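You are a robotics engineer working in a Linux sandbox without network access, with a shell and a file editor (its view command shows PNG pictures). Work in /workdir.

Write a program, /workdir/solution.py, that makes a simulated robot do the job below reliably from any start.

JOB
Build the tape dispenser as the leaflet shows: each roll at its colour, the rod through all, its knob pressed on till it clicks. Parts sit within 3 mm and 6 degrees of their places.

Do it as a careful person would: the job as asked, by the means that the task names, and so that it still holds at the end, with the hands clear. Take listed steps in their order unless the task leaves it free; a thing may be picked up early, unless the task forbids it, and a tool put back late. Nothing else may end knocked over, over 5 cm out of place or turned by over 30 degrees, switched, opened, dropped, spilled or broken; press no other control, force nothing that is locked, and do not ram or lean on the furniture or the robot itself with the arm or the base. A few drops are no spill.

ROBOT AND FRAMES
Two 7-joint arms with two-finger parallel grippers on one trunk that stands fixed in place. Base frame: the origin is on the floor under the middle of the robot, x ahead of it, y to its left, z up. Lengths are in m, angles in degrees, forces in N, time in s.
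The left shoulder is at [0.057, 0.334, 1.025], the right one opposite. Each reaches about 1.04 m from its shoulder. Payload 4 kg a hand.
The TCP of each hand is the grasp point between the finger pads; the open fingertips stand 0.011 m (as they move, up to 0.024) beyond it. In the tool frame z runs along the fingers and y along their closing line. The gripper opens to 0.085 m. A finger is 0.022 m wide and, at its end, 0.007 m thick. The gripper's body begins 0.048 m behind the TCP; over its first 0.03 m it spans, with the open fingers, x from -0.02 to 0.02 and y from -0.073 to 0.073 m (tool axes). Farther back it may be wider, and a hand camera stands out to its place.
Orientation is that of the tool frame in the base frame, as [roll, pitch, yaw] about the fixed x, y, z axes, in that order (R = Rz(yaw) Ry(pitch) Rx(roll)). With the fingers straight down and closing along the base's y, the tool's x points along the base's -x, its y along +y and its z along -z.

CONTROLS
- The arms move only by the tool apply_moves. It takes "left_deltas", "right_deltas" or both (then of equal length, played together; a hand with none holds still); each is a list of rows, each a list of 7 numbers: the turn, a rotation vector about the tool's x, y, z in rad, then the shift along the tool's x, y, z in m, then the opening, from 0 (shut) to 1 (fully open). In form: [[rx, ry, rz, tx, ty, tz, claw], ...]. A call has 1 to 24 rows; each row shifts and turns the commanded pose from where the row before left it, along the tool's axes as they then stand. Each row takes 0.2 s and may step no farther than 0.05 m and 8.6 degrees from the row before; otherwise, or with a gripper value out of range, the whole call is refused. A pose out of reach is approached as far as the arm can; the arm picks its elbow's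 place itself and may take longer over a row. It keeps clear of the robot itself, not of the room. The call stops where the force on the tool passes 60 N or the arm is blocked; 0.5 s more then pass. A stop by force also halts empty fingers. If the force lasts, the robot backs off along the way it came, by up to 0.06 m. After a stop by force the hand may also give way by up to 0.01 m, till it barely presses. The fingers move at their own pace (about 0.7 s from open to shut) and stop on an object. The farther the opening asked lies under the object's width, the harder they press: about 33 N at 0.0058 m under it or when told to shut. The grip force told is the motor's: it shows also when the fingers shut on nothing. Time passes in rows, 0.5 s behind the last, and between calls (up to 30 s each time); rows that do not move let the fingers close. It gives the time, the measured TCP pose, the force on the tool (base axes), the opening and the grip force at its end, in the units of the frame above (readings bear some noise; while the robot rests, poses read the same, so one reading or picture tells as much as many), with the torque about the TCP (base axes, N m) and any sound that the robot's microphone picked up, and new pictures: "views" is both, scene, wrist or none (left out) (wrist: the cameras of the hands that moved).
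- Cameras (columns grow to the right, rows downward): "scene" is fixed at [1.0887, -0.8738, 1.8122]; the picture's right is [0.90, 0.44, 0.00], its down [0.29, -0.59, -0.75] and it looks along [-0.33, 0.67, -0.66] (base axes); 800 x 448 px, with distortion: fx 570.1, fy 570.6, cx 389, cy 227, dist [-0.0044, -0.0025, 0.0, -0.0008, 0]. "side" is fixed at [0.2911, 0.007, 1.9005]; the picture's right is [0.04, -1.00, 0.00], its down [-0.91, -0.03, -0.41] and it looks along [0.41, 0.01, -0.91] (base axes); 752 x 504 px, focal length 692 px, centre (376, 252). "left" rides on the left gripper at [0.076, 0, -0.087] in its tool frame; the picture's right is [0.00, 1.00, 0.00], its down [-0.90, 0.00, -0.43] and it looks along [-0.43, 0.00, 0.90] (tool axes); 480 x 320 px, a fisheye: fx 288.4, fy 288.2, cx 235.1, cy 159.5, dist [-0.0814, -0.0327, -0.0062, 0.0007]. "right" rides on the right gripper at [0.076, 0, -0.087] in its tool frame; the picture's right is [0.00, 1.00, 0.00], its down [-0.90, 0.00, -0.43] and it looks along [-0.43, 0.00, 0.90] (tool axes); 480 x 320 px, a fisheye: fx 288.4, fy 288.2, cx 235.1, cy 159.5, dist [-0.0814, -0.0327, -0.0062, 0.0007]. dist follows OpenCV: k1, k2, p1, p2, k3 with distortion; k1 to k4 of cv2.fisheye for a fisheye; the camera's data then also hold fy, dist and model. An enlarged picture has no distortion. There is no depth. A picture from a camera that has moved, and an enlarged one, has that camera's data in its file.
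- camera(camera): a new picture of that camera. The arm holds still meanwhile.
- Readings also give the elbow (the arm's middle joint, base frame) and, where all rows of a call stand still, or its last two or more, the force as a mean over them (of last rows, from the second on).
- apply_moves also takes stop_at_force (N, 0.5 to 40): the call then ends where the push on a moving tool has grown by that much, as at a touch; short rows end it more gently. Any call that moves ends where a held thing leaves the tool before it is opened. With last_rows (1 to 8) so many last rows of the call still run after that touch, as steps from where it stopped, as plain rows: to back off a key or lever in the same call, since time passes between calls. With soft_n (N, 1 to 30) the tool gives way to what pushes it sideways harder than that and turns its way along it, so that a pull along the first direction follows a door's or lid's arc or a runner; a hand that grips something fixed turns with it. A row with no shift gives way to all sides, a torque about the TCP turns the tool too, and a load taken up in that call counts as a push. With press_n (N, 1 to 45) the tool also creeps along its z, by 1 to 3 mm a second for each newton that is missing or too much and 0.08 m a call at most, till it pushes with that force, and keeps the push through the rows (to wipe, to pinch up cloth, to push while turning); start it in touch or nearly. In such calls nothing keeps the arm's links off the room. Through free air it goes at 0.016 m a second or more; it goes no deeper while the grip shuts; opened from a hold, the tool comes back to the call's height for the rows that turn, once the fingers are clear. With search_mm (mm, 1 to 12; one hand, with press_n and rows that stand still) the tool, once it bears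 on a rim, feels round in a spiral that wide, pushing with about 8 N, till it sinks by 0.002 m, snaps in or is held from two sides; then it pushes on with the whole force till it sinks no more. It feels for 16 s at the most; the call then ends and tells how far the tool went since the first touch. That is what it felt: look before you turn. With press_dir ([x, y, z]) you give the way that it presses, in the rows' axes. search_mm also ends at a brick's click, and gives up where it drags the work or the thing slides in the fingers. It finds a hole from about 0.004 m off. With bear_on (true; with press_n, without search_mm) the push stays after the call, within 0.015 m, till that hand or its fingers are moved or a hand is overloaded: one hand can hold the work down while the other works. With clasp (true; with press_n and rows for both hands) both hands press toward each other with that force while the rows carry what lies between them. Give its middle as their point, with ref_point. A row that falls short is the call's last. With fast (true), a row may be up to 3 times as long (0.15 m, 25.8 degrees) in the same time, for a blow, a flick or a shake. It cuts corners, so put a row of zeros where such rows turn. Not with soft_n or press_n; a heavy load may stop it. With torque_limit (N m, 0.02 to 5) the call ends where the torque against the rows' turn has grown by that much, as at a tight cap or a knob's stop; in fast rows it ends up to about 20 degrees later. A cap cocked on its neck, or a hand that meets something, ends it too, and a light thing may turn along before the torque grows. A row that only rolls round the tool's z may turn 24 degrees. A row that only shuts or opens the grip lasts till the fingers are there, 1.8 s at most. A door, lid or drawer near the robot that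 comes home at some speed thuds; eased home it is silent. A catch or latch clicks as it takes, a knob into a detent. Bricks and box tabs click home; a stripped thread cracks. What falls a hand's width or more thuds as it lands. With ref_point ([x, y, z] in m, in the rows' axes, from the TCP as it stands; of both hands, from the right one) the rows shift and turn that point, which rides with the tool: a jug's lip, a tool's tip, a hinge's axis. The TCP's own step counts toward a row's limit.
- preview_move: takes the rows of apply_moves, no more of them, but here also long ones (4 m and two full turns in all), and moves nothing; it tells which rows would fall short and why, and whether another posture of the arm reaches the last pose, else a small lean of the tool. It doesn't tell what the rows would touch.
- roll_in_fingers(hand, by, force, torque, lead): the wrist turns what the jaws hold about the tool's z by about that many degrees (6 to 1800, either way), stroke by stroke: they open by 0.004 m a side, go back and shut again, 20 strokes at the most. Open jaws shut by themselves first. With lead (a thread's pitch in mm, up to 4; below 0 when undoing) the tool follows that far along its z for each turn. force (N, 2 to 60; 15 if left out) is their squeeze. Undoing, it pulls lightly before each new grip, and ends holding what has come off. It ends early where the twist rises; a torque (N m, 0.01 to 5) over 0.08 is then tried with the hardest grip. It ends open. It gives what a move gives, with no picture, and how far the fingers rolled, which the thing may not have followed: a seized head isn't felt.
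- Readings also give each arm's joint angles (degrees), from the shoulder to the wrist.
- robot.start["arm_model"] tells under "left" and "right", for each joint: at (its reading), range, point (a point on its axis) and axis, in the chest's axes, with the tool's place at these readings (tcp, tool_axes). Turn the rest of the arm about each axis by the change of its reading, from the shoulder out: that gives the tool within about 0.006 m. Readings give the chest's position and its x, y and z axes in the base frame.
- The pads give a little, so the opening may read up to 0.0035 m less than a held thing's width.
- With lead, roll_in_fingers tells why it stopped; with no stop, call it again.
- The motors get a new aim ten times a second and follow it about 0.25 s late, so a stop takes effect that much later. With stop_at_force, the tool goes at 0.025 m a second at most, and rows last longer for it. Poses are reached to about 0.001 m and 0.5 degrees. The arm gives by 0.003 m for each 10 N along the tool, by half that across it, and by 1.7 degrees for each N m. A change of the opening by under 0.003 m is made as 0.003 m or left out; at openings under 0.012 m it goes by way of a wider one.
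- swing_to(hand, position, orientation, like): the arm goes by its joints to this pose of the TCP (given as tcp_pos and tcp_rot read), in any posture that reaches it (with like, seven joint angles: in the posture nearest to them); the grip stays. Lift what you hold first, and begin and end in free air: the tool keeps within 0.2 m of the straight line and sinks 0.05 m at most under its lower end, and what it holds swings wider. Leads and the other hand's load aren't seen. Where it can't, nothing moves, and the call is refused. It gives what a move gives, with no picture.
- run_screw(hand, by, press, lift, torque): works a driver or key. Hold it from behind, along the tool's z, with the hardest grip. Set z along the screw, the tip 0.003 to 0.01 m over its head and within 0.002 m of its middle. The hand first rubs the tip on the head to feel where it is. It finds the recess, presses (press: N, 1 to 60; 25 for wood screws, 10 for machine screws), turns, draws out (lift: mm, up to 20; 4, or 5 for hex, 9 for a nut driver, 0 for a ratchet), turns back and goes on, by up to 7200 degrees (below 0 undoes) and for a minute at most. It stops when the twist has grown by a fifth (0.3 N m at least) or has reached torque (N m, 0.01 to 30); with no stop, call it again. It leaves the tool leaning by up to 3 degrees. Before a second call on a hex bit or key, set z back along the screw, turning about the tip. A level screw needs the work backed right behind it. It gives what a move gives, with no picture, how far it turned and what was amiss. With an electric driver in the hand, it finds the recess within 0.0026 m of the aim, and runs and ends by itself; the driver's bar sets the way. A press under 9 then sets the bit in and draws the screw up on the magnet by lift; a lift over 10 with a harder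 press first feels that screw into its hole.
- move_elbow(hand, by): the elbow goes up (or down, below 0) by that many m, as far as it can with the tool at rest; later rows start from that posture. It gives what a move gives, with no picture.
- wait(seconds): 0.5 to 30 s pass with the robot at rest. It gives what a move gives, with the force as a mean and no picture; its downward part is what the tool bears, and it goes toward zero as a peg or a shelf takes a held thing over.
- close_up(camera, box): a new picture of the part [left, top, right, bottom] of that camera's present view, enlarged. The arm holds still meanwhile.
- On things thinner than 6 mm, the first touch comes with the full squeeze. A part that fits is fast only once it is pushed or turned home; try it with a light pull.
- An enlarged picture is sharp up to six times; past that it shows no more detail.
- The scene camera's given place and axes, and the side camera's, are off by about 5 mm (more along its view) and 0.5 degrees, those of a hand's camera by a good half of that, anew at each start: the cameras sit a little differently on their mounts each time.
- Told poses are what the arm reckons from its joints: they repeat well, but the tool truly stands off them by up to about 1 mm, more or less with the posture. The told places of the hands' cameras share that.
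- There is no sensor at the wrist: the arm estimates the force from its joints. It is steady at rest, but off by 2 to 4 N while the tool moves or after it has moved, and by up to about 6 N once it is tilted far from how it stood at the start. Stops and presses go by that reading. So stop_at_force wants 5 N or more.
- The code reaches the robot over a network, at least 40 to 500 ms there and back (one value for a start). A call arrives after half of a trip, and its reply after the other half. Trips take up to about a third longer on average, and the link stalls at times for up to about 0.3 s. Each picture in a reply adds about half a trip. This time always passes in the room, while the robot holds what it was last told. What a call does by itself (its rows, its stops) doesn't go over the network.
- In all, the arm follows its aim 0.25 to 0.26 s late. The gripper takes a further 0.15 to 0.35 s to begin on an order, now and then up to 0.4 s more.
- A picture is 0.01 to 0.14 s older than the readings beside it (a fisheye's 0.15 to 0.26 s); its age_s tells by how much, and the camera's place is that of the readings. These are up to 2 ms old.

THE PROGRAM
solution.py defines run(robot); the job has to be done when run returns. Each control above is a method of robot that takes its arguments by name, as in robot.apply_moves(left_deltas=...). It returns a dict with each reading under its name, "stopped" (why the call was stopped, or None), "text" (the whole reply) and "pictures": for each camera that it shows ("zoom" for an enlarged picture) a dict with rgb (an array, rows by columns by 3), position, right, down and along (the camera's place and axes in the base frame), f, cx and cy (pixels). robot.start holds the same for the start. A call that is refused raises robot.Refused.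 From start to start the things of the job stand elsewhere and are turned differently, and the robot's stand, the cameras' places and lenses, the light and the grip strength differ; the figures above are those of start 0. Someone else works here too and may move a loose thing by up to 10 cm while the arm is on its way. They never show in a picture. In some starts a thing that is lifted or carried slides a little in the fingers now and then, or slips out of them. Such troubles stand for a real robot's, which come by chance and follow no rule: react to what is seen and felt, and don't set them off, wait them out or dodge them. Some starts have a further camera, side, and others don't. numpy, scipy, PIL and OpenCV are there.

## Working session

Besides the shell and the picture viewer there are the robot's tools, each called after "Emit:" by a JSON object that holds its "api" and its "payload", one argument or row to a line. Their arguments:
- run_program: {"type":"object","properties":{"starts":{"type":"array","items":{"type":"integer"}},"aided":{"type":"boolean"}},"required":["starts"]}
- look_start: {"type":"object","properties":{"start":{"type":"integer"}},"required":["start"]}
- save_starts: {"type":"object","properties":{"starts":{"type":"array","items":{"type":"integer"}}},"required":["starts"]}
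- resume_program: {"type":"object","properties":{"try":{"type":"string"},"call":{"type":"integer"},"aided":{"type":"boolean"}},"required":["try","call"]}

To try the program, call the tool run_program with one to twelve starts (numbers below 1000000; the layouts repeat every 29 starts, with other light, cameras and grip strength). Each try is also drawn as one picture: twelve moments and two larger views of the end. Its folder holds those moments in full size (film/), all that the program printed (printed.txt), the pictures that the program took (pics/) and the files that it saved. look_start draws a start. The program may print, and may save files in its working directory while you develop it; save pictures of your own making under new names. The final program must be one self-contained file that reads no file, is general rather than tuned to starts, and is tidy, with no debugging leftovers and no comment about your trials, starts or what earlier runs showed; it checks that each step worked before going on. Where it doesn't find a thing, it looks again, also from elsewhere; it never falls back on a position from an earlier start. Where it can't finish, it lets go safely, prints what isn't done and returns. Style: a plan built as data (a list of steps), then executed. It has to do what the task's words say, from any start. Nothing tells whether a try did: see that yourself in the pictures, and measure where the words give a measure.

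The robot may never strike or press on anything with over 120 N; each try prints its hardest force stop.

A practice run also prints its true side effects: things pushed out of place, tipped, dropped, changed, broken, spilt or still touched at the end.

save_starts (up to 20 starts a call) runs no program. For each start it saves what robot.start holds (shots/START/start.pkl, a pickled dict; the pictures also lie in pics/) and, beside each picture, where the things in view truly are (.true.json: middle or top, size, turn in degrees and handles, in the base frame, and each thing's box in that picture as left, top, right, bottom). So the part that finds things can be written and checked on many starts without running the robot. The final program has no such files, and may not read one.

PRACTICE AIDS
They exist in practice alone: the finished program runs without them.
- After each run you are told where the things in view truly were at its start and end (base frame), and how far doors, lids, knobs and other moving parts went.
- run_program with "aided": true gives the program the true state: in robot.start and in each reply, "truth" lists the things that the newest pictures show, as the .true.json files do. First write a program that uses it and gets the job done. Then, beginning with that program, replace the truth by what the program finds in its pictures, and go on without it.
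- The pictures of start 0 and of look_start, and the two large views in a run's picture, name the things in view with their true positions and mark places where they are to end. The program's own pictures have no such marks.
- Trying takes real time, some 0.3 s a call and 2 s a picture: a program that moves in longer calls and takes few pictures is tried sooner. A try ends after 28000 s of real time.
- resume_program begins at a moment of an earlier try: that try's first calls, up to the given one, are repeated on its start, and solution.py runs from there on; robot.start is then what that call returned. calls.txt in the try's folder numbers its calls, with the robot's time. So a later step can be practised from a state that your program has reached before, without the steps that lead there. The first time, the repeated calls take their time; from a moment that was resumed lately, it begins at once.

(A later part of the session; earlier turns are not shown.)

```bash
cd /workdir && sed -n '395,444p' runs/028_start27/log.txt | cut -c1-200; for r in runs/02[4-8]_start*; do echo $r; grep -E " feel l " $r/log.txt | tail -2 | cut -c1-120; grep -E "offset knob" $r/log.txt | cut -c1-150; done 2>/dev/null | head -120
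```

```text
    #338 t508.5 apply r p [ 479.  -459.6 1030.5] F [0.2, -0.2, -0.2] w 0.0336 q [-13   4  12 111 -16  43  35]
    #339 t511.4 apply l p [655.6 230.1 867.8] F [0.2, -1.6, -1.1] w 0.0367 q [ 15  42  10  80  -9  48 -50]
    #340 t514.0 apply l p [643.4 324.1 849.5] F [3.3, -0.7, -1.5] w 0.0367 q [ -1  49  13  71 -27  66 -68]
  #341 f113 v[97] pick_up knob 0.60/0.41/34 d [-0.1 -0.3 -0.7  0.1  0.  -0.2] err [ 0.4 -0.4 -0.9] yaw -0.4 tilt 90
  hole 0.07
    #342 t515.7 apply l p [643.2 323.5 820.3] F [0.3, 1.4, 0.3] w 0.0365 q [ -1  51  12  73 -27  62 -67]
    #343 t518.3 feel l p [644.  323.8 775.6] F [1.3, 0.5, 1.7] w 0.0367 q [ -2  54  11  74 -29  58 -65]
  #344 f114 v[98] has_stayed knob 0.64/0.49/34 d [ 0.   0.3  0.2 -0.5 -0.   0.7] err [ 0.4 -0.1 -0.6] yaw 0.3 tilt 90
    #345 t519.7 apply l p [644.  323.8 776. ] F [1.1, 0.5, 2.0] w 0.0216 q [ -2  54  11  74 -29  58 -65]
    #346 t521.4 apply l p [643.5 323.6 800.7] F [0.3, -0.1, -1.3] w 0.0216 q [ -1  52  12  74 -28  60 -66]
    #347 t523.2 apply l p [643.4 323.5 857.5] F [0.2, -0.2, -2.1] w 0.0216 q [ -1  48  13  71 -26  67 -68]
    #348 t525.8 apply l p [638.7 243.9 870.7] F [0.5, 0.8, -0.2] w 0.0216 q [ 17  40  12  82  -8  49 -52]
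    #349 t528.6 apply l p [634.1 164.4 883.7] F [3.0, 0.1, 0.0] w 0.0216 q [ 25  34   7  98  11  24 -29]
  #350 f115 v[99] track_base base 0.89/0.78/388 d [-0.3  0.3 -0.5  0.   0.   0. ] err [-0.7  0.2 -0.1] yaw -0.0 tilt 0
    #351 t531.6 apply r p [ 612.2 -249.5  940.5] F [0.1, -0.8, 0.0] w 0.0 q [  7  27   9  97 -28  40 -22]
    #352 t534.4 apply r p [744.6 -40.7 850.5] F [-0.5, -0.3, 0.2] w 0.0 q [ 16  61  11  51 -44  62 -76]
    #353 t536.2 apply r p [745.7 -41.  799.4] F [-1.0, -0.3, 2.0] w 0.0 q [ 16  64  12  53 -47  57 -72]
    #354 t537.0 apply r p [745.8 -41.  799.6] F [-1.1, -0.4, 2.0] w 0.0 q [ 16  64  12  53 -47  57 -72]
    #355 t539.0 apply r p [745.  -25.5 800. ] F [-0.2, -2.0, -0.3] w 0.0 q [ 17  65  12  52 -47  57 -74]
    #356 t542.0 apply l p [683.3 205.3 869.9] F [1.3, 0.8, -0.1] w 0.0216 q [ 18  43  11  78 -10  45 -53]
    #357 t544.6 apply l p [730.9 247.1 857.2] F [1.8, -1.2, 0.0] w 0.0216 q [  5  55  13  55 -28  67 -81]
    #358 t546.4 apply l p [731.1 246.5 805.9] F [3.0, 1.3, -0.8] w 0.0216 q [  5  59  12  58 -28  61 -79]
  #359 f116 v[100] track_load knob 0.41/0.37/26 d [-0.3 13.1  7.8 -0.8  0.   0.2] err [-2.1 12.4  7.3] yaw -3.8 tilt 90
  #359 f117 v[100] track_load knob 0.57/0.28/35 d [-0.  11.3 14.5 -4.6 -0.   0.2] err [-2.4 10.5  6. ] yaw -4.1 tilt 90
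  #359 f118 v[100] track_load knob 0.25/0.18/14 d [ 0.1 -2.5  7.8  1.3 -0.  -0. ] err [-1.  -3.2 -8.7] yaw -3.8 tilt 90
  #360 f119 v[101] offer_knob sight 0.73/0.33/33 d [0.7 0.1 0.2 0.  0.  0. ] err [0.  0.3 0. ] yaw -0.0 tilt 0
    #361 t549.2 apply l p [734.6 227.4 800.5] F [1.3, 3.5, 1.1] w 0.0216 q [ 10  60  15  56 -26  61 -84]
    #362 t550.6 apply l p [734.6 225.1 800.5] F [1.2, 5.5, 1.8] w 0.0216 q [ 10  60  15  56 -26  61 -84]
    #363 t552.7 feel l p [734.6 220.4 799.5] F [0.4, -0.2, -0.9] w 0.0216 q [ 11  60  15  56 -26  61 -84] stopped in row 7 (left hand): the force on the tool changed by as much as was asked; the comma
    #364 t554.1 apply l p [732.4 233.4 799.5] F [1.1, -0.6, -0.6] w 0.0216 q [  9  60  14  57 -26  61 -83]
  #365 f120 v[102] track_load knob 0.51/0.40/31 d [ 0.3  2.1  1.7  2.2  0.  -0. ] err [-2.1 12.5  8.4] yaw 46.9 tilt 87
  #365 f121 v[102] track_load knob 0.54/0.36/32 d [ 0.4  0.9  8.6 -6.1 -0.   0. ] err [-2.5 11.4  7.3] yaw 46.3 tilt 87
  #365 f122 v[102] track_load knob 0.41/0.27/24 d [ 1.2 -0.5 14.4 -2.2 -0.   0.3] err [-2.1 10.1  5.1] yaw 46.8 tilt 87
  #366 f123 v[103] offer_knob sight 0.83/0.54/35 d [1.3 0.2 0.9 0.  0.  0. ] err [-0.4  1.4  0.8] yaw -0.0 tilt 0
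    #367 t556.5 apply l p [735.2 221.  801.1] F [1.7, 0.6, 0.9] w 0.0216 q [ 15  60  19  54 -22  62 -89]
    #368 t558.7 feel l p [735.7 215.5 801.2] F [0.5, 1.9, 0.7] w 0.0216 q [ 15  61  19  54 -22  63 -90] stopped in row 8 (left hand): the force on the tool changed by as much as was asked; the command
    #369 t560.1 apply l p [732.9 231.6 798.2] F [1.6, -0.3, -0.8] w 0.0216 q [ 14  60  18  56 -22  62 -88]
  #370 f124 v[104] track_load knob 0.80/0.79/41 d [  1.  -12.  -11.1   3.7   0.    0.2] err [ 0.5 -1.7 -2.6] yaw 75.3 tilt 81
  #370 f125 v[104] track_load knob 0.80/0.79/41 d [  1.6 -12.   -3.2   2.2  -0.    0.3] err [ 0.5 -1.7 -2.6] yaw 75.2 tilt 81
  #370 f126 v[104] track_load knob 0.60/0.46/35 d [ 1.4 -0.6 15.4 -3.3 -0.   0.1] err [-1.9  9.6  7.8] yaw 74.6 tilt 81
  #371 f127 v[105] offer_knob sight 0.82/0.53/33 d [0.9 0.3 0.9 0.  0.  0. ] err [-0.8  1.5  0.8] yaw -0.0 tilt 0
    #372 t562.5 apply l p [732.4 233.8 808.6] F [2.0, -1.1, -2.5] w 0.0216 q [ 11  59  16  55 -24  63 -85]
    #373 t565.3 feel l p [733.3 215.5 808.3] F [1.4, 1.4, -1.4] w 0.0216 q [ 13  59  16  55 -24  62 -86]
    #374 t567.3 apply l p [733.3 215.6 808.3] F [1.4, 1.4, -1.3] w 0.0329 q [ 13  59  16  55 -24  62 -86]
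    #375 t569.5 apply l p [731.9 239.5 808.9] F [3.1, 0.3, -0.5] w 0.0329 q [ 11  59  16  56 -24  62 -84]
  #376 f128 v[106] offset knob 0.00/0.00/0 d [0. 0. 0. 0. 0. 0.] err [  2.  -14.8  24.9] yaw -77.0 tilt 158
    #377 t571.6 apply r p [748.1 -37.2 851. ] F [-0.5, -0.8, 1.5] w 0.0 q [ 17  61  13  50 -45  62 -77]
    #378 t573.0 apply r p [745.1 -25.5 850.3] F [0.7, -2.2, 0.3] w 0.0 q [ 17  61  13  50 -45  62 -78]
    #379 t575.6 apply r p [ 612.3 -243.1  940. ] F [0.4, 0.2, -0.1] w 0.0 q [  4  27   7  99 -34  38 -20]
    #380 t578.5 apply r p [ 480.2 -460.8 1029.7] F [0.1, 0.9, -1.1] w 0.0 q [-16   4  10 111 -17  43  36]
runs/024_start12
    #298 t510.9 feel l p [643.4 323.4 775.4] F [2.1, -0.2, -0.5] w 0.0357 q [ -1  54  13  75 -30  58 -64]
    #317 t547.6 feel l p [737.6 216.9 806. ] F [1.3, 3.7, -0.8] w 0.0215 q [  8  60  13  56 -30  62 -81]
  #320 f119 v[98] offset knob 0.65/0.32/45 d [ 1.1  1.5 -1.6  1.8  0.   0.1] err [ 0.2 -2.7 -0.3] yaw -0.6 tilt 90
  #365 f133 v[112] offset knob 0.68/0.54/43 d [-0.8  0.2 -0.1 -4.4  0.  -0.3] err [-0.3 -1.   0.6] yaw -0.4 tilt 90
runs/024_start13
    #322 t472.5 feel l p [643.7 224.1 775.9] F [-0.3, 0.0, 2.8] w 0.036 q [ 13  55  19  75 -36  57 -70]
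    #341 t502.1 feel l p [704.4 103.1 806.6] F [-0.5, 3.7, -0.5] w 0.0216 q [ 22  62  21  52 -33  68 -92]
  #344 f137 v[111] offset knob 0.65/0.36/45 d [ 1.3  2.2 -1.3  2.5  0.  -0.3] err [ 0.3 -0.2 -0.1] yaw 0.0 tilt 90
  #389 f151 v[125] offset knob 0.66/0.30/47 d [-1.9  1.1  0.9 -0.5 -0.   0. ] err [0.1 1.1 1.3] yaw 0.0 tilt 90
runs/024_start14
    #451 t682.5 feel l p [613.2 305.  774.7] F [-1.8, 1.5, 0.6] w 0.036 q [ 14  54  34  84 -48  59 -55]
    #470 t711.2 feel l p [754.4 185.2 805.2] F [-1.1, 3.7, -0.4] w 0.0218 q [ 16  63  28  54 -45  65 -66]
  #335 f127 v[104] offset knob 0.00/0.00/0 d [0. 0. 0. 0. 0. 0.] err [ -9.2 -27.9  33.6] yaw 70.5 tilt 0
  #473 f185 v[157] offset knob 0.59/0.26/41 d [ 0.8  1.  -1.4  2.9 -0.  -0. ] err [ 0.3 -1.9 -0.7] yaw -0.5 tilt 90
  #517 f199 v[171] offset knob 0.55/0.24/39 d [ 0.4 -0.4  1.7 -1.5  0.  -0.7] err [-0.8 -0.8  2. ] yaw -0.4 tilt 90
runs/024_start15
    #285 t407.3 feel l p [617.7 304.2 774.9] F [0.7, -0.1, 0.4] w 0.036 q [  3  50  15  87 -36  48 -73]
    #304 t437.7 feel l p [699.4 181.5 805. ] F [1.4, 3.4, -0.1] w 0.0216 q [ 14  58  16  61 -30  62 -90]
  #307 f113 v[92] offset knob 0.67/0.39/46 d [ 0.5  1.5 -1.2  2.4  0.  -0.2] err [-0.5 -0.9 -0.4] yaw 0.2 tilt 90
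  #351 f127 v[106] offset knob 0.77/0.56/55 d [-1.3  0.1 -1.7  1.   0.   0.2] err [-0.2  0.6 -1.7] yaw -0.3 tilt 90
runs/024_start16
    #279 t379.2 feel l p [624.7 310.5 775.2] F [1.6, 1.4, -0.4] w 0.0364 q [  2  52  14  80 -32  55 -62]
    #298 t407.5 feel l p [753.3 194.9 807.3] F [1.6, 3.8, 0.4] w 0.0216 q [ 12  59  14  58 -30  56 -80]
  #301 f111 v[90] offset knob 0.64/0.27/45 d [ 0.5  2.9 -1.6  2.8  0.   0.5] err [-0.2 -1.9 -0.2] yaw -0.6 tilt 90
  #347 f125 v[104] offset knob 0.63/0.46/45 d [-1.7  1.2 -1.7  1.1  0.  -0.7] err [ 1.  -0.7 -0.1] yaw -0.3 tilt 90
runs/024_start17
    #309 t397.0 feel l p [742.5 103.  806.1] F [1.0, 2.0, -3.8] w 0.0216 q [ 13  62   5  51 -24  60 -78]
    #369 t481.5 feel l p [728.8  27.7 833.7] F [0.5, 1.3, 0.4] w 0.0363 q [ 21  57 -12  60  21  46 -27] stopped in row 5
  #312 f117 v[95] offset knob 0.54/0.12/37 d [ 0.  -0.3 -1.2  4.  -0.   0.8] err [-0.3 -3.2 -0.4] yaw 1.0 tilt 90
  #382 f138 v[114] offset knob 0.75/0.59/40 d [ 0.5 -0.9 -3.5 -1.4  0.  -0.5] err [-0.2 -1.6 -3.1] yaw -0.2 tilt 90
runs/024_start18
    #275 t489.0 feel l p [643.8 323.4 774.4] F [0.7, 1.3, 1.1] w 0.036 q [ -2  54  10  74 -28  57 -66]
    #294 t525.4 feel l p [686.5 207.4 805.7] F [-0.2, 3.5, 0.1] w 0.0216 q [ 12  55  15  66 -28  60 -90]
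  #297 f112 v[90] offset knob 0.66/0.28/46 d [ 1.1  2.6 -1.9  3.1  0.  -0.4] err [ 0.5 -0.7 -0.7] yaw -0.9 tilt 90
  #341 f126 v[104] offset knob 0.76/0.53/54 d [-0.8 -0.2 -3.9  1.7  0.   0.2] err [ 1.1  0.4 -3.6] yaw 0.7 tilt 90
runs/024_start9
    #321 t487.6 feel l p [643.3 372.5 773.5] F [0.0, -0.4, 1.6] w 0.0359 q [ -5  56  14  72 -30  60 -60]
    #340 t519.5 feel l p [708.  264.9 803.6] F [-1.3, 3.1, -1.2] w 0.0217 q [  4  59  14  58 -31  66 -78]
  #343 f128 v[106] offset knob 0.67/0.34/46 d [ 0.8  0.9 -1.6  3.2  0.  -0.4] err [ 0.3 -1.7 -0.8] yaw -0.1 tilt 90
  #387 f142 v[120] offset knob 0.67/0.56/42 d [ 0.9 -0.8 -2.3  1.3  0.  -0.5] err [ 0.3  0.5 -1.9] yaw 0.7 tilt 90
runs/025_start19
    #183 t313.7 feel l p [689.4 300.9 799.7] F [0.4, -2.1, 1.8] w 0.0228 q [ 12  47  15  90 -22  25  14]
    #194 t330.7 feel l p [720.2  21.4 805.1] F [0.6, -0.9, -0.3] w 0.0061 q [ 40  60  25  61 -17  46 -18]
runs/025_start20
    #320 t552.9 feel l p [605.2 117.1 927.5] F [0.5, 4.2, -2.0] w 0.0363 q [ -7  45  -3  90 -63  64   9]
    #330 t573.3 feel l p [715.1  69.1 828.6] F [-1.4, 0.2, 0.6] w 0.0201 q [ 45  53  31  79 -18  27 -21]
runs/025_start21
    #590 t1047.2 feel l p [687.1 195.1 807.9] F [-0.1, 1.3, 1.8] w 0.0212 q [ 18  55  25  68 -38  60 -90]
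    #629 t1109.2 feel l p [716.2  85.1 831.7] F [-1.3, -0.6, 5.4] w 0.0361 q [ 32  54  12  64   5  47 -44]
  #593 f247 v[190] offset knob 0.65/0.32/45 d [ 0.7  1.8 -1.6  2.9 -0.  -0.2] err [-0.  -1.9 -0.8] yaw -0.3 tilt 90
  #646 f262 v[205] offset knob 0.62/0.30/44 d [-1.5  1.1 -0.9  0.  -0.  -0.1] err [-0.1  0.  -0.7] yaw 0.0 tilt 90
runs/025_start22
    #366 t632.3 feel l p [705.2  16.2 812. ] F [1.4, 1.1, 0.6] w 0.0363 q [ 43  58  28  64 -20  44 -17]
    #376 t646.7 feel l p [720.5 206.3 828.4] F [1.1, 0.5, 0.4] w 0.02 q [ 16  49  13  78 -23  36  27]
runs/025_start23
    #372 t701.7 feel l p [695.3 456.5 798.2] F [-2.6, -1.3, 1.9] w 0.024 q [ -8  48   6  86 -10  26   8]
    #383 t718.9 feel l p [730.7  -2.3 807.6] F [1.7, -0.5, 1.5] w 0.006 q [ 39  63  20  51  -6  52 -37]
runs/025_start24
    #605 t992.6 feel l p [614.1 285.6 774.1] F [1.5, 2.5, 0.6] w 0.0363 q [  2  52  12  81 -30  55 -60]
    #624 t1024.8 feel l p [715.8 154.4 803.9] F [2.3, 5.9, -2.3] w 0.0218 q [ 11  58  10  60 -31  58 -80]
  #627 f254 v[203] offset knob 0.68/0.34/46 d [ 0.1  0.7 -1.7  3.2 -0.  -0.4] err [ 0.3 -2.2 -0.8] yaw -0.7 tilt 90
  #672 f268 v[217] offset knob 0.72/0.58/51 d [-0.6  0.9 -4.1  1.4  0.  -0.8] err [ 1.  -0.4 -3.8] yaw -0.2 tilt 90
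  #702 f282 v[231] offset knob 0.77/0.59/55 d [-0.4  0.9 -3.7  0.9 -0.  -0.3] err [ 0.9 -0.2 -3.7] yaw 0.3 tilt 90
runs/026_start19
    #426 t756.7 feel l p [719.3  73.7 829.4] F [-0.6, -1.9, 0.2] w 0.0357 q [ 23  53  -4  67  17  43 -35]
    #439 t774.8 feel l p [720.1 107.9 828.6] F [0.2, -1.6, -0.2] w 0.0364 q [ 19  52  -6  70  17  41 -32]
  #375 f121 v[105] offset knob 0.70/0.38/48 d [-1.   1.7 -2.1  2.2  0.   0.1] err [ 0.4 -2.2 -0.6] yaw 0.1 tilt 90
  #389 f122 v[106] offset knob 0.69/0.39/46 d [-0.5  0.4 -1.7  3.7  0.  -0.8] err [-0.1 -1.6 -0.2] yaw -0.7 tilt 90
  #457 f138 v[122] offset knob 0.66/0.60/47 d [-0.2 -0.4 -0.9  0.9  0.  -0.3] err [ 1.3 -0.4  0.1] yaw -0.0 tilt 90
runs/026_start22
    #462 t738.9 feel l p [683.3 131.4 827.7] F [1.4, 1.4, 1.2] w 0.0359 q [  3  49 -26  82  32  35 -21]
    #479 t758.3 feel l p [707.9 196.3 827.8] F [1.0, 0.7, 0.4] w 0.0363 q [ -4  50 -26  80  29  36 -11]
  #415 f138 v[118] offset knob 0.62/0.25/43 d [ 0.1  1.3 -1.2  3.7 -0.   1.6] err [-0.3 -1.  -1.6] yaw 1.2 tilt 90
  #429 f139 v[119] offset knob 0.60/0.25/40 d [ 0.1  0.7 -0.8  3.5 -0.   1. ] err [-0.5 -1.6 -1.2] yaw 1.5 tilt 90
  #497 f155 v[135] offset knob 0.65/0.52/41 d [ 0.8 -0.2 -1.6  0.3 -0.  -0.8] err [ 0.2  0.6 -2.4] yaw 5.1 tilt 90
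runs/026_start23
    #425 t733.9 feel l p [730.8  13.5 833.6] F [1.2, 0.0, 1.7] w 0.036 q [ 29  60  -4  52  20  54 -48] stopped in row 4 
    #434 t747.0 feel l p [730.3  14.  829.3] F [1.4, -0.4, 1.6] w 0.0363 q [ 29  60  -4  52  20  54 -48]
  #376 f122 v[101] offset knob 0.62/0.31/43 d [ 1.4  1.  -1.7  3.6  0.  -0.4] err [ 0.9 -1.2 -0.4] yaw -0.5 tilt 90
  #390 f123 v[102] offset knob 0.67/0.41/45 d [ 0.2  0.3 -1.6  4.1 -0.  -0.5] err [ 0.8 -2.  -0.3] yaw -0.6 tilt 90
  #460 f139 v[118] offset knob 0.52/0.37/37 d [-1.4  1.3 -0.7  0.2 -0.   0. ] err [ 0.6 -0.3 -0.3] yaw -0.1 tilt 90
runs/027_start25
    #511 t978.0 feel l p [581.3 406.2 775.6] F [-0.4, -1.4, 1.8] w 0.0363 q [ -1  54  26  78 -33  65 -25]
    #529 t1014.1 feel l p [690.7 293.8 806.4] F [-1.2, 3.5, 1.2] w 0.0212 q [ 10  58  31  64 -42  69 -71]
  #532 f198 v[177] offset knob 0.63/0.32/44 d [-0.6  3.  -1.6  2.8 -0.  -0.2] err [ 0.   0.  -0.5] yaw 0.2 tilt 90
  #588 f217 v[194] offset knob 0.61/0.25/43 d [-1.   0.  -1.2 -0.  -0.   0.4] err [ 0.1  2.  -0.9] yaw 0.4 tilt 90
runs/027_start26
    #212 t411.6 feel l p [741.6  40.6 833.9] F [0.2, 0.4, 2.0] w 0.0365 q [ 30  58   7  55   6  50 -32] stopped in row 4
    #242 t474.1 feel l p [743.5   1.1 827.9] F [1.0, 1.1, 0.6] w 0.0358 q [ 35  59   9  56   9  45 -39]
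runs/028_start25
    #369 t639.8 feel l p [595.1 453.6 774.9] F [0.7, -0.8, 1.7] w 0.0359 q [-14  55  12  74 -25  64 -41]
    #388 t677.5 feel l p [693.2 294.1 805.2] F [-0.8, 3.4, 1.2] w 0.0216 q [  2  57  15  62 -31  65 -75]
  #391 f122 v[109] offset knob 0.64/0.36/44 d [-0.   2.9 -1.6  2.3 -0.  -0.3] err [-0.3 -0.3 -0.4] yaw 0.1 tilt 90
runs/028_start26
    #399 t769.6 feel l p [624.4 286.2 775.2] F [1.3, 1.0, 1.6] w 0.0365 q [  8  53  21  80 -36  57 -62]
    #418 t809.3 feel l p [741.4 115.5 805.2] F [1.1, 3.4, 2.3] w 0.0221 q [ 20  63  21  49 -34  65 -89]
  #421 f147 v[130] offset knob 0.58/0.22/40 d [-0.2  1.8 -2.   2.5  0.   1. ] err [ 0.3 -2.  -0.7] yaw 1.8 tilt 90
  #466 f161 v[144] offset knob 0.61/0.50/43 d [-1.7  0.5 -0.1  0.2  0.   0.2] err [0.5 0.1 0.6] yaw -2.6 tilt 90
runs/028_start27
    #435 t689.1 feel l p [644.5 321.2 774.9] F [0.3, -1.6, -0.1] w 0.0355 q [  3  55  19  75 -34  59 -62]
    #454 t722.8 feel l p [734.1 216.1 806.9] F [1.0, 3.6, -2.0] w 0.0216 q [ 12  60  20  56 -33  63 -81]
  #376 f128 v[106] offset knob 0.00/0.00/0 d [0. 0. 0. 0. 0. 0.] err [  2.  -14.8  24.9] yaw -77.0 tilt 158
  #457 f154 v[131] offset knob 0.65/0.32/45 d [ 1.   1.9 -1.5  3.1  0.  -0. ] err [-0.4 -1.  -0.6] yaw 0.3 tilt 90
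  #501 f168 v[145] offset knob 0.73/0.49/52 d [-0.1  0.2 -0.2  0.2  0.  -0.6] err [-0.8  0.3 -0.1] yaw 0.2 tilt 90
runs/028_start28
    #367 t559.4 feel l p [632.7 260.3 775.7] F [-1.7, -0.3, 0.6] w 0.0364 q [  7  53  13  77 -30  56 -67]
    #386 t592.1 feel l p [780.8 205.7 806.1] F [-1.3, 1.8, -1.1] w 0.0211 q [  4  60   4  60 -30  48 -59]
  #389 f123 v[111] offset knob 0.61/0.23/42 d [ 0.1  1.6 -1.1  3.6  0.   1.9] err [ 0.3 -1.  -0.1] yaw 2.4 tilt 90
  #434 f137 v[125] offset knob 0.75/0.50/53 d [-0.9 -0.1 -0.   0.1  0.   0.1] err [-0.3 -0.3  0.2] yaw 0.0 tilt 90
```

```bash
cd /workdir && cat t_v.py; python t_v.py 028_start27 3 116 117 118 124 113 114
```

```text
import sys
from dev_draw import *
run=sys.argv[1];cols=int(sys.argv[2]);ims=[];lab=[]
for n in map(int,sys.argv[3:]):
    d=lf(run,n)
    for p in d['pictures']:
        ims.append(draw(p,pieces_for(d),d['frame'],d['obs'],img=raw(p)));lab.append(f'f{n} v{p.n}')
sheet(ims,cols,labels=lab);small(1400)
```

View /workdir/tmp/a.png

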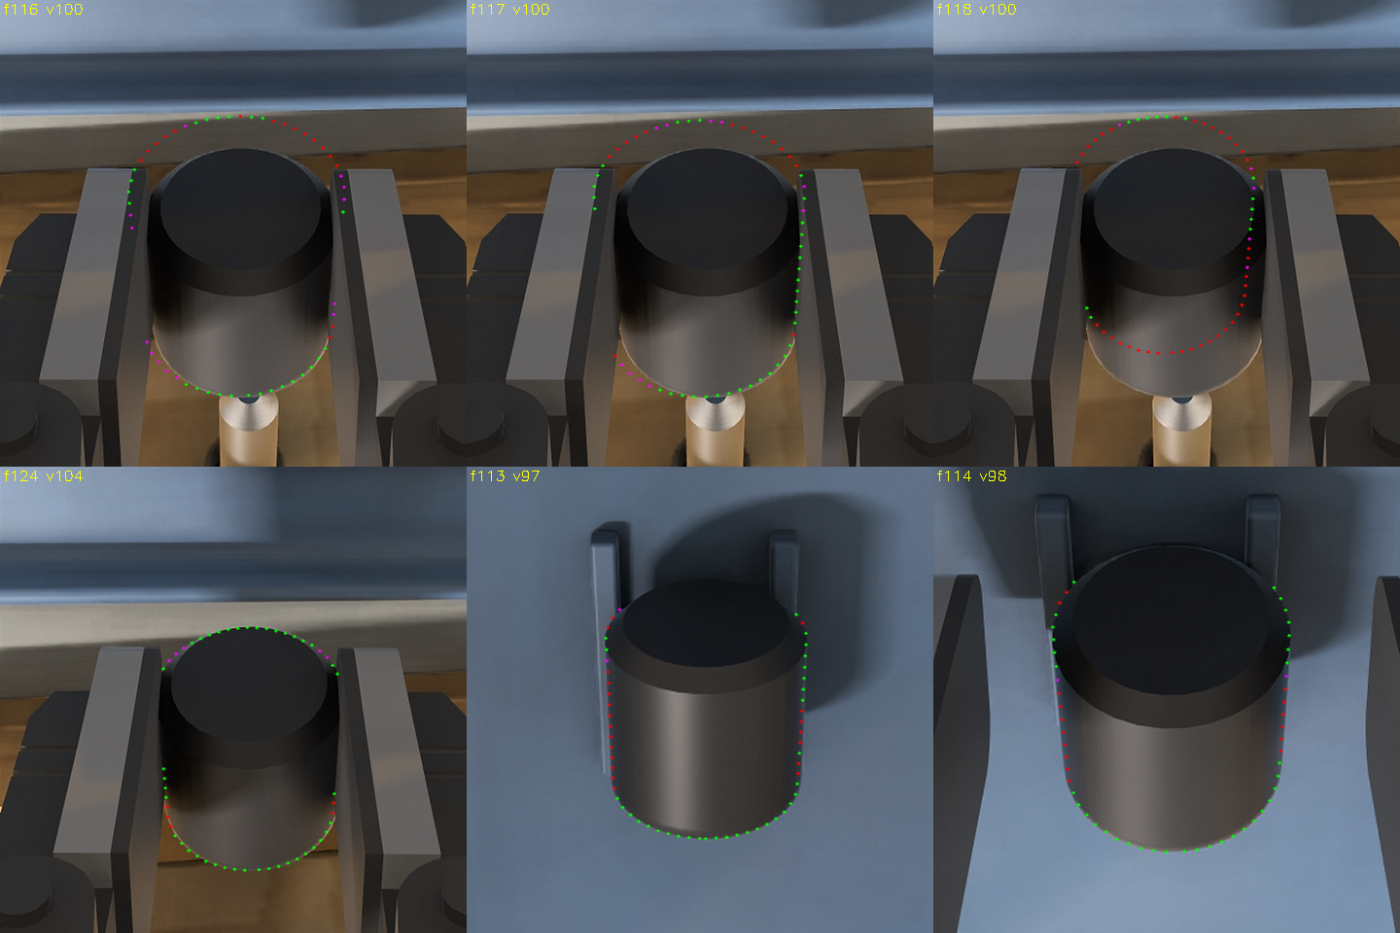

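```bash
cd /workdir && cat dev_tail.py dev_draw.py src/34_fit.py; cat t_fits.py | head -40
```

```text
# ======== development only
import pickle,time as _time,traceback
np.set_printoptions(precision=1,suppress=True,linewidth=200)
LOG=open('log.txt','w')
def log(*a):
    print(*a,file=LOG);LOG.flush()
def vec(T): return np.r_[T[:3,3]*1e3,np.degrees(Rotation.from_matrix(T[:3,:3]).as_rotvec())]
TRUTH=[[]];CALL=[0]
class Spy:
    def __init__(s,r): s._r=r;s.start=r.start;s.Refused=r.Refused;TRUTH[0]=r.start.get('truth') or []
    def __getattr__(s,k):
        def f(**a):
            CALL[0]+=1;n=CALL[0]
            try: d=getattr(s._r,k)(**a)
            except s.Refused as e:
                log(f'#{n} {k} REFUSED',e);raise
            if d.get('truth'): TRUTH[0]=d['truth']
            if k in('apply_moves','swing_to','move_elbow','wait'):
                hs=[h for h in('left','right') if h+'_deltas' in a or a.get('hand')==h]
                extra=[l[:110] for l in d['text'].split('\n') if not l.startswith(('time','left','right','chest'))]
                for h in hs: log(f'    #{n} t{d["time"]} {"feel" if "stop_at_force" in a else k[:5]} {h[0]} p',np.array(d[h+'_tcp_pos'])*1e3,'F',d[h+'_contact_force'],'w',d[h+'_grip_width'],'q',np.round(d[h+'_joint angles']).astype(int),*extra)
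            return d
        return f
NP=[0];_look=Hand.look
def look(self,*a,**k):
    p=_look(self,*a,**k);NP[0]+=1;p.n=NP[0]
    d=dict(p.__dict__);d.pop('fingers');d['rgb']=cv2.imencode('.png',np.round(p.rgb*np.float32(self.white)).astype(np.uint8))[1];d.update(white=self.white,truth=TRUTH[0],tcp=self.tcp,width=self.width,hand=self.name)
    pickle.dump(d,open(f'v{NP[0]:03d}.pkl','wb'));return p
Hand.look=look
def _kind(pieces):
    v=np.ptp(pieces[0].solid.vertices,axis=0)*1e3
    return {104:'dispenser base',70:'partition',56:'satin roll',10:'sight'}.get(round(v[0]),'steel rod' if len(pieces)==2 and abs(v[1]-20)<.1 else 'rod knob' if len(pieces)==1 else 'pads')
def _err(kind,F):
    name='dispenser base' if kind=='sight' else kind
    c=apply(F,{'dispenser base':(0,0,0.012),'steel rod':(0,0.097,0)}.get(name,(0,0,0)))
    ts=[t for t in TRUTH[0] if t['name']==name]
    if not ts: return ''
    t=min(ts,key=lambda t:np.linalg.norm(t['centre']-c));y=t['yaw']+(0 if 'rod' in name else 90)
    return f"err {(c-t['centre'])*1e3} yaw {(heading(F)-y+90)%180-90:.1f} tilt {t['tilt']}"
_fit=fit_pose;NF=[0]
def fit_pose(pictures,pieces,guess,freedom,obstacles=(),reaches=(0.006,0.003,0.0015,0.0008)):
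    f=_fit(pictures,pieces,guess,freedom,obstacles,reaches);k=_kind(pieces);NF[0]+=1
    by=[x.name for x in traceback.extract_stack()[:-1] if x.name not in('fit','<genexpr>','<lambda>','track','sight')][-1]
    pickle.dump(dict(pics=[p.n for p in pictures],fingers=[bool(p.fingers) for p in pictures],kind=k,guess=guess,freedom=freedom,reaches=reaches,frame=f.frame,share=f.share,by=by,obstacles=[(s.vertices.astype('f4'),s.planes.astype('f4')) for s in obstacles],err=_err(k,f.frame)),open(f'f{NF[0]:03d}.pkl','wb'))
    log(f'  #{CALL[0]} f{NF[0]} v{[p.n for p in pictures]} {by} {k.split()[-1]} {f.share:.2f}/{f.support:.2f}/{f.count:.0f} d',vec(inv(guess)@f.frame),_err(k,f.frame));return f
_search=search
def search(part,pictures,*a,**k):
    t=_time.process_time();r=_search(part,pictures,*a,**k);log(f'  #{CALL[0]} search v{[p.n for p in pictures]} {part} {_time.process_time()-t:.1f}s',*[f'{s:.2f} {vec(F).round().astype(int)} {_err(_kind(part.pieces),F)[:22]}|' for s,F in r[:2]]);return r
_rp=rod_pitch
def rod_pitch(*a):
    r=_rp(*a);log(f'  pitch {r}');return r
_hc=hole_contrast
def hole_contrast(*a):
    r=_hc(*a);log(f'  hole {r:.2f}');return r
_carry=carry_out
def carry_out(job,step):
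    log(f'STEP #{CALL[0]}',step.name);return _carry(job,step)
_print=print
def print(*a,**k):
    _print(*a,**k)
    if not k: log('SAY',*a)
_run=run
def run(robot):
    try: _run(Spy(robot))
    except Exception: log(traceback.format_exc());_print(traceback.format_exc()[-400:])
_rec=Job.recover;NR=[0]
def recover(self):
    NR[0]+=1;sc=self.scene
    pickle.dump(dict(parts=[(p.frame,p.doubtful,p.place,p.rest) for p in sc.parts],stands=[s.vertices for s in sc.stands],marks=sc.marks,truth=TRUTH[0]),open(f's{NR[0]:02d}.pkl','wb'));log('  state',NR[0]);_rec(self)
Job.recover=recover
from dev_src import *
def draw(picture,pieces,frame,obstacles=(),reach=0.001,up=1,img=None,gain=128):
    if img is None:
        img=np.clip(picture.rgb*gain,0,255).astype(np.uint8)[...,::-1].copy()
        if up!=1: img=cv2.resize(img,None,fx=up,fy=up,interpolation=cv2.INTER_CUBIC)
    m=edge_matches(picture,pieces,frame,reach,obstacles)
    if m:
        pts,n,e,v=m;px=picture.project(apply(frame,pts));d=e-(px*n).sum(1);sc=picture.pixels_per_metre(frame[:3,3])
        for p,dd,vv in zip(px,d,v):
            c=(0,0,255) if not vv else (0,255,0) if abs(dd)<max(0.0005*sc,1.2) else (255,0,255)
            cv2.circle(img,tuple(int(round(x*16)) for x in (p+.5)*up-.5),16,c,-1,cv2.LINE_AA,4)
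    return img
def sheet(ims,cols,name='tmp/a.png',labels=None):
    h=max(i.shape[0] for i in ims); w=max(i.shape[1] for i in ims)
    ims=[cv2.copyMakeBorder(i,0,h-i.shape[0],0,w-i.shape[1],0) for i in ims]
    if labels:
        for i,l in zip(ims,labels): cv2.putText(i,str(l),(3,14),0,0.5,(0,255,255),1)
    while len(ims)%cols: ims.append(np.zeros((h,w,3),np.uint8))
    cv2.imwrite('/workdir/'+name,np.vstack([np.hstack(ims[i:i+cols]) for i in range(0,len(ims),cols)]))
def vec(T): return np.r_[T[:3,3]*1e3,np.degrees(Rotation.from_matrix(T[:3,:3]).as_rotvec())]
def lv(run,n):
    d=pk(f'/workdir/runs/{run}/v{n:03d}.pkl');p=Picture.__new__(Picture);p.__dict__.update(d);p.rgb=cv2.imdecode(d['rgb'],1).astype(np.float32)/np.float32(d['white']);p.fingers=grip_solids(p);return p
def raw(p): return np.clip(p.rgb*np.float32(p.white),0,255).astype(np.uint8)[...,::-1].copy()
def tframe(t):
    n=t['name']
    if n=='steel rod': return upright(t['centre'],t['yaw']-180)@shift(0,-0.097,0)
    if n=='rod knob': return upright(t['centre'],t['yaw'])
    if n=='dispenser base' or 'tray' in n: return upright((*t['centre'][:2],0.74),t['yaw']+90)
    return upright(t['centre'],(t['yaw']+180)%180-90)
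def lvw(run,n,w):
    p=lv(run,n);p.rgb=p.rgb*np.float32(p.white)/np.float32(w);p.white=w;return p
def whites(run): return {h:table_white(raw(lv(run,n))[...,::-1]) for h,n in(('left',3),('right',6))}
def grip_solids(p): return gripper_at(p.tcp,p.width)[:6]
def lf(run,n):
    d=pk(f'/workdir/runs/{run}/f{n:03d}.pkl');d['pictures']=[lv(run,k) for k in d['pics']]
    for p,f in zip(d['pictures'],d['fingers']):
        if not f: p.fingers=[]
    d['obs']=[Solid(v.astype(float),p.astype(float),v) for v,p in d['obstacles']];return d
def small(w=1200,gain=1.0,name='/workdir/tmp/a.png'):
    i=cv2.imread(name);k=min(1,w/i.shape[1]);cv2.imwrite(name,cv2.convertScaleAbs(cv2.resize(i,None,fx=k,fy=k,interpolation=cv2.INTER_AREA),alpha=gain))
def pieces_for(d,run=None):
    k=d['kind']
    if k=='dispenser base': return base_pieces(list(COLOURS))
    if k=='partition': return partition_part().pieces
    if k=='rod knob': return knob_part().pieces
    if k=='steel rod': return rod_part(STEEL_ON_WOOD if 'aim' in d['by'] else white_look).pieces
    if k=='sight': return end_face(-1 if 'aim' in d['by'] else 1)
    if k=='satin roll':
        c=d['pictures'][0].colours(apply(d['frame'],lathe((-.003,.0275),(.003,.0275)).vertices)[:]);t=np.median(chroma(c),axis=0)
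        return roll_part(min(COLOURS,key=lambda k:np.linalg.norm(t-COLOURS[k]))).pieces
# ---------------------------------------------------------------- fitting outlines to pictures

@dataclass
class Piece:
    """A convex piece of a thing, and its look (none: it only hides). wanted picks the usable points of its outline."""
    solid: Solid
    look: object = None
    hides: bool = True
    wanted: object = None


@dataclass
class Fit:
    frame: np.ndarray
    share: float      # part of the outline in view on which an edge was found
    support: float    # the same for those stretches of it that fix the worst-fixed way of moving
    count: float      # of the points on which an edge was found, per picture


def outline(vertices, eye, spacing):
    """Points on the silhouette of a convex piece as seen from the eye, with their tangents."""
    along = unit(vertices.mean(0) - eye)
    across = unit(np.cross(along, np.eye(3)[np.argmin(abs(along))]))
    local = (vertices - eye) @ np.column_stack([across, np.cross(along, across), along])
    flat = local[:, :2] / np.maximum(local[:, 2:], 1e-3)
    ring = cv2.convexHull(np.float32(flat * 1000), returnPoints=False).ravel()
    starts, sides = vertices[ring], vertices[np.roll(ring, -1)] - vertices[ring]
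    seen = np.linalg.norm(flat[np.roll(ring, -1)] - flat[ring], axis=1) * local[:, 2].mean()
    ends = np.cumsum(seen)
    places = np.arange(spacing / 2, ends[-1], spacing)
    side = np.searchsorted(ends, places)
    part = 1 - (ends[side] - places) / seen[side]
    return starts[side] + sides[side] * part[:, None], unit(sides[side])


def find_edges(picture, pixels, normals, look, reach):
    """The best edge within reach (pixels) along each outward normal: its offset, and whether there is one."""
    step = max(reach / 14, 0.7)
    offsets = np.arange(-np.ceil(reach / step) - 4, np.ceil(reach / step) + 5) * step
    lines = pixels[:, None] + normals[:, None] * offsets[:, None]
    tangents = normals[:, None, ::-1] * (1, -1)
    colours = np.mean([sample(picture.rgb, lines + tangents * k) for k in (-2, -1, 0, 1, 2)], axis=0)
    inside = (colours[:, :-8] + colours[:, 1:-7]) / 2
    outside = (colours[:, 7:-1] + colours[:, 8:]) / 2
    change = outside - inside
    steep = np.linalg.norm(colours[:, 5:-3] - colours[:, 3:-5], axis=2)
    sharp = steep / (np.linalg.norm(change, axis=2) + 0.05)
    score = edge_score(look, inside, outside) * np.clip(sharp, 0, 1)
    best = np.argmax(score * (1 - 0.35 * (offsets[4:-4] / offsets[-5])**2), axis=1)
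    rows = np.arange(len(pixels))[:, None]
    window = best[:, None] + np.arange(1, 7)
    rise = np.einsum("nkc,nc->nk", np.diff(colours, axis=1)[rows, window], change[rows[:, 0], best])
    rise = np.maximum(rise, 0)**2 + 1e-12
    found = ((offsets[window] + step / 2) * rise).sum(1) / rise.sum(1)
    return found, score[rows[:, 0], best] > 0.12


def edge_matches(picture, pieces, frame, reach, obstacles):
    """For the outline points in view (in the thing's frame): normal, edge position along it, and validity."""
    eye = apply(inv(frame), picture.eye)
    solids = [solid.at(inv(frame)) for solid in [*obstacles, *picture.fingers]]
    matches = []
    for piece in (piece for piece in pieces if piece.look):
        middle = piece.solid.vertices.mean(0)
        scale = picture.pixels_per_metre(apply(frame, middle))
        points, tangents = outline(piece.solid.vertices, eye, max(0.0012, 3 / scale))
        pixels = picture.project(apply(frame, points))
        keep = picture.shows(pixels, 5)
        if piece.wanted:
            keep &= piece.wanted(points)
        for other in pieces:
            if other is not piece and other.hides:
                keep &= ~other.solid.hides(points, eye, -0.0003)
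        for solid in solids:
            keep &= ~solid.hides(points, eye, 0.0005)
        if not keep.any():
            continue
        points, tangents, pixels = points[keep], tangents[keep], pixels[keep]
        normals = unit(picture.project(apply(frame, points + 1e-4 * tangents)) - pixels)[:, ::-1] * (1, -1)
        inward = picture.project(apply(frame, points + 0.01 * (middle - points))) - pixels
        normals *= -np.sign((normals * inward).sum(1, keepdims=True))
        offsets, valid = find_edges(picture, pixels, normals, piece.look, max(reach * scale, 1.5))
        matches.append((points, normals, (pixels * normals).sum(1) + offsets, valid))
    return [np.concatenate(column) for column in zip(*matches)] if matches else None


def fit_pose(pictures, pieces, guess, freedom, obstacles=(), reaches=(0.006, 0.003, 0.0015, 0.0008)):
    """Moves a thing's pose until its outline lies on the pictures' edges.

    freedom: how far it may be off the guess, along (m) and about (degrees) its own x, y and z."""
    spread = np.r_[freedom[:3], np.radians(freedom[3:])]
    free = spread > 0

    def placed(values):
        vector = np.zeros(6)
        vector[free] = values * spread[free]
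        return guess @ twist(vector)

    def misses(values, matches):
        frame = placed(values)
        return np.concatenate([((picture.project(apply(frame, points)) * normals).sum(1) - edges) / scale
                               for picture, scale, points, normals, edges, _ in matches])

    values, valid, errors = np.zeros(free.sum()), np.zeros(0, bool), np.zeros(0)
    for reach in reaches:
        frame, matches = placed(values), []
        for picture in pictures:
            match = edge_matches(picture, pieces, frame, reach, obstacles)
            if match:
                matches.append((picture, picture.pixels_per_metre(frame[:3, 3]), *match))
        valid = np.concatenate([match[-1] for match in matches] + [np.zeros(0, bool)])
        if valid.sum() < 8:
            return Fit(guess, 0.0, 0.0, 0)
        noise = reach / 4

        def cost(values):
            scaled = misses(values, matches)[valid] / noise
            return np.r_[np.sign(scaled) * np.sqrt(np.log1p(scaled**2)), values]

        values = least_squares(cost, values, max_nfev=25).x
        errors = abs(misses(values, matches))
    tolerance = max(0.0005, 1.2 / min(match[1] for match in matches))
    good = valid & (errors < tolerance)
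    slopes = np.array([misses(values + step, matches) - misses(values, matches) for step in 0.1 * np.eye(len(values))])
    found, expected = (part @ part.T + 2e-8 * np.eye(len(values)) for part in (slopes[:, good], slopes))
    return Fit(placed(values), good.mean(), eigh(found, expected)[0][0], good.sum() / len(pictures))


from dev_draw import *
import sys,collections
res=collections.defaultdict(list)
for run in sys.argv[1:]:
    for f in sorted(glob.glob(f'runs/{run}/f[0-9]*.pkl')):
        n=int(f[-7:-4]);d=lf(run,n)
        if d['kind']=='pads' or 'examine' in d['by'] or d['share']<0.25: continue
        r=fit_pose(d['pictures'],pieces_for(d),d['guess'],d['freedom'],d['obs'],d['reaches'])
        res[d['kind'].split()[-1]+' '+d['by'].split('.')[0]].append((r.support,r.share,run[-2:],n))
for k,v in sorted(res.items()):
    v.sort();print(k,len(v),'med %.2f'%v[len(v)//2][0],*[f'{a:.2f}/{b:.2f}@{c}:{n}' for a,b,c,n in v[:5]])
```

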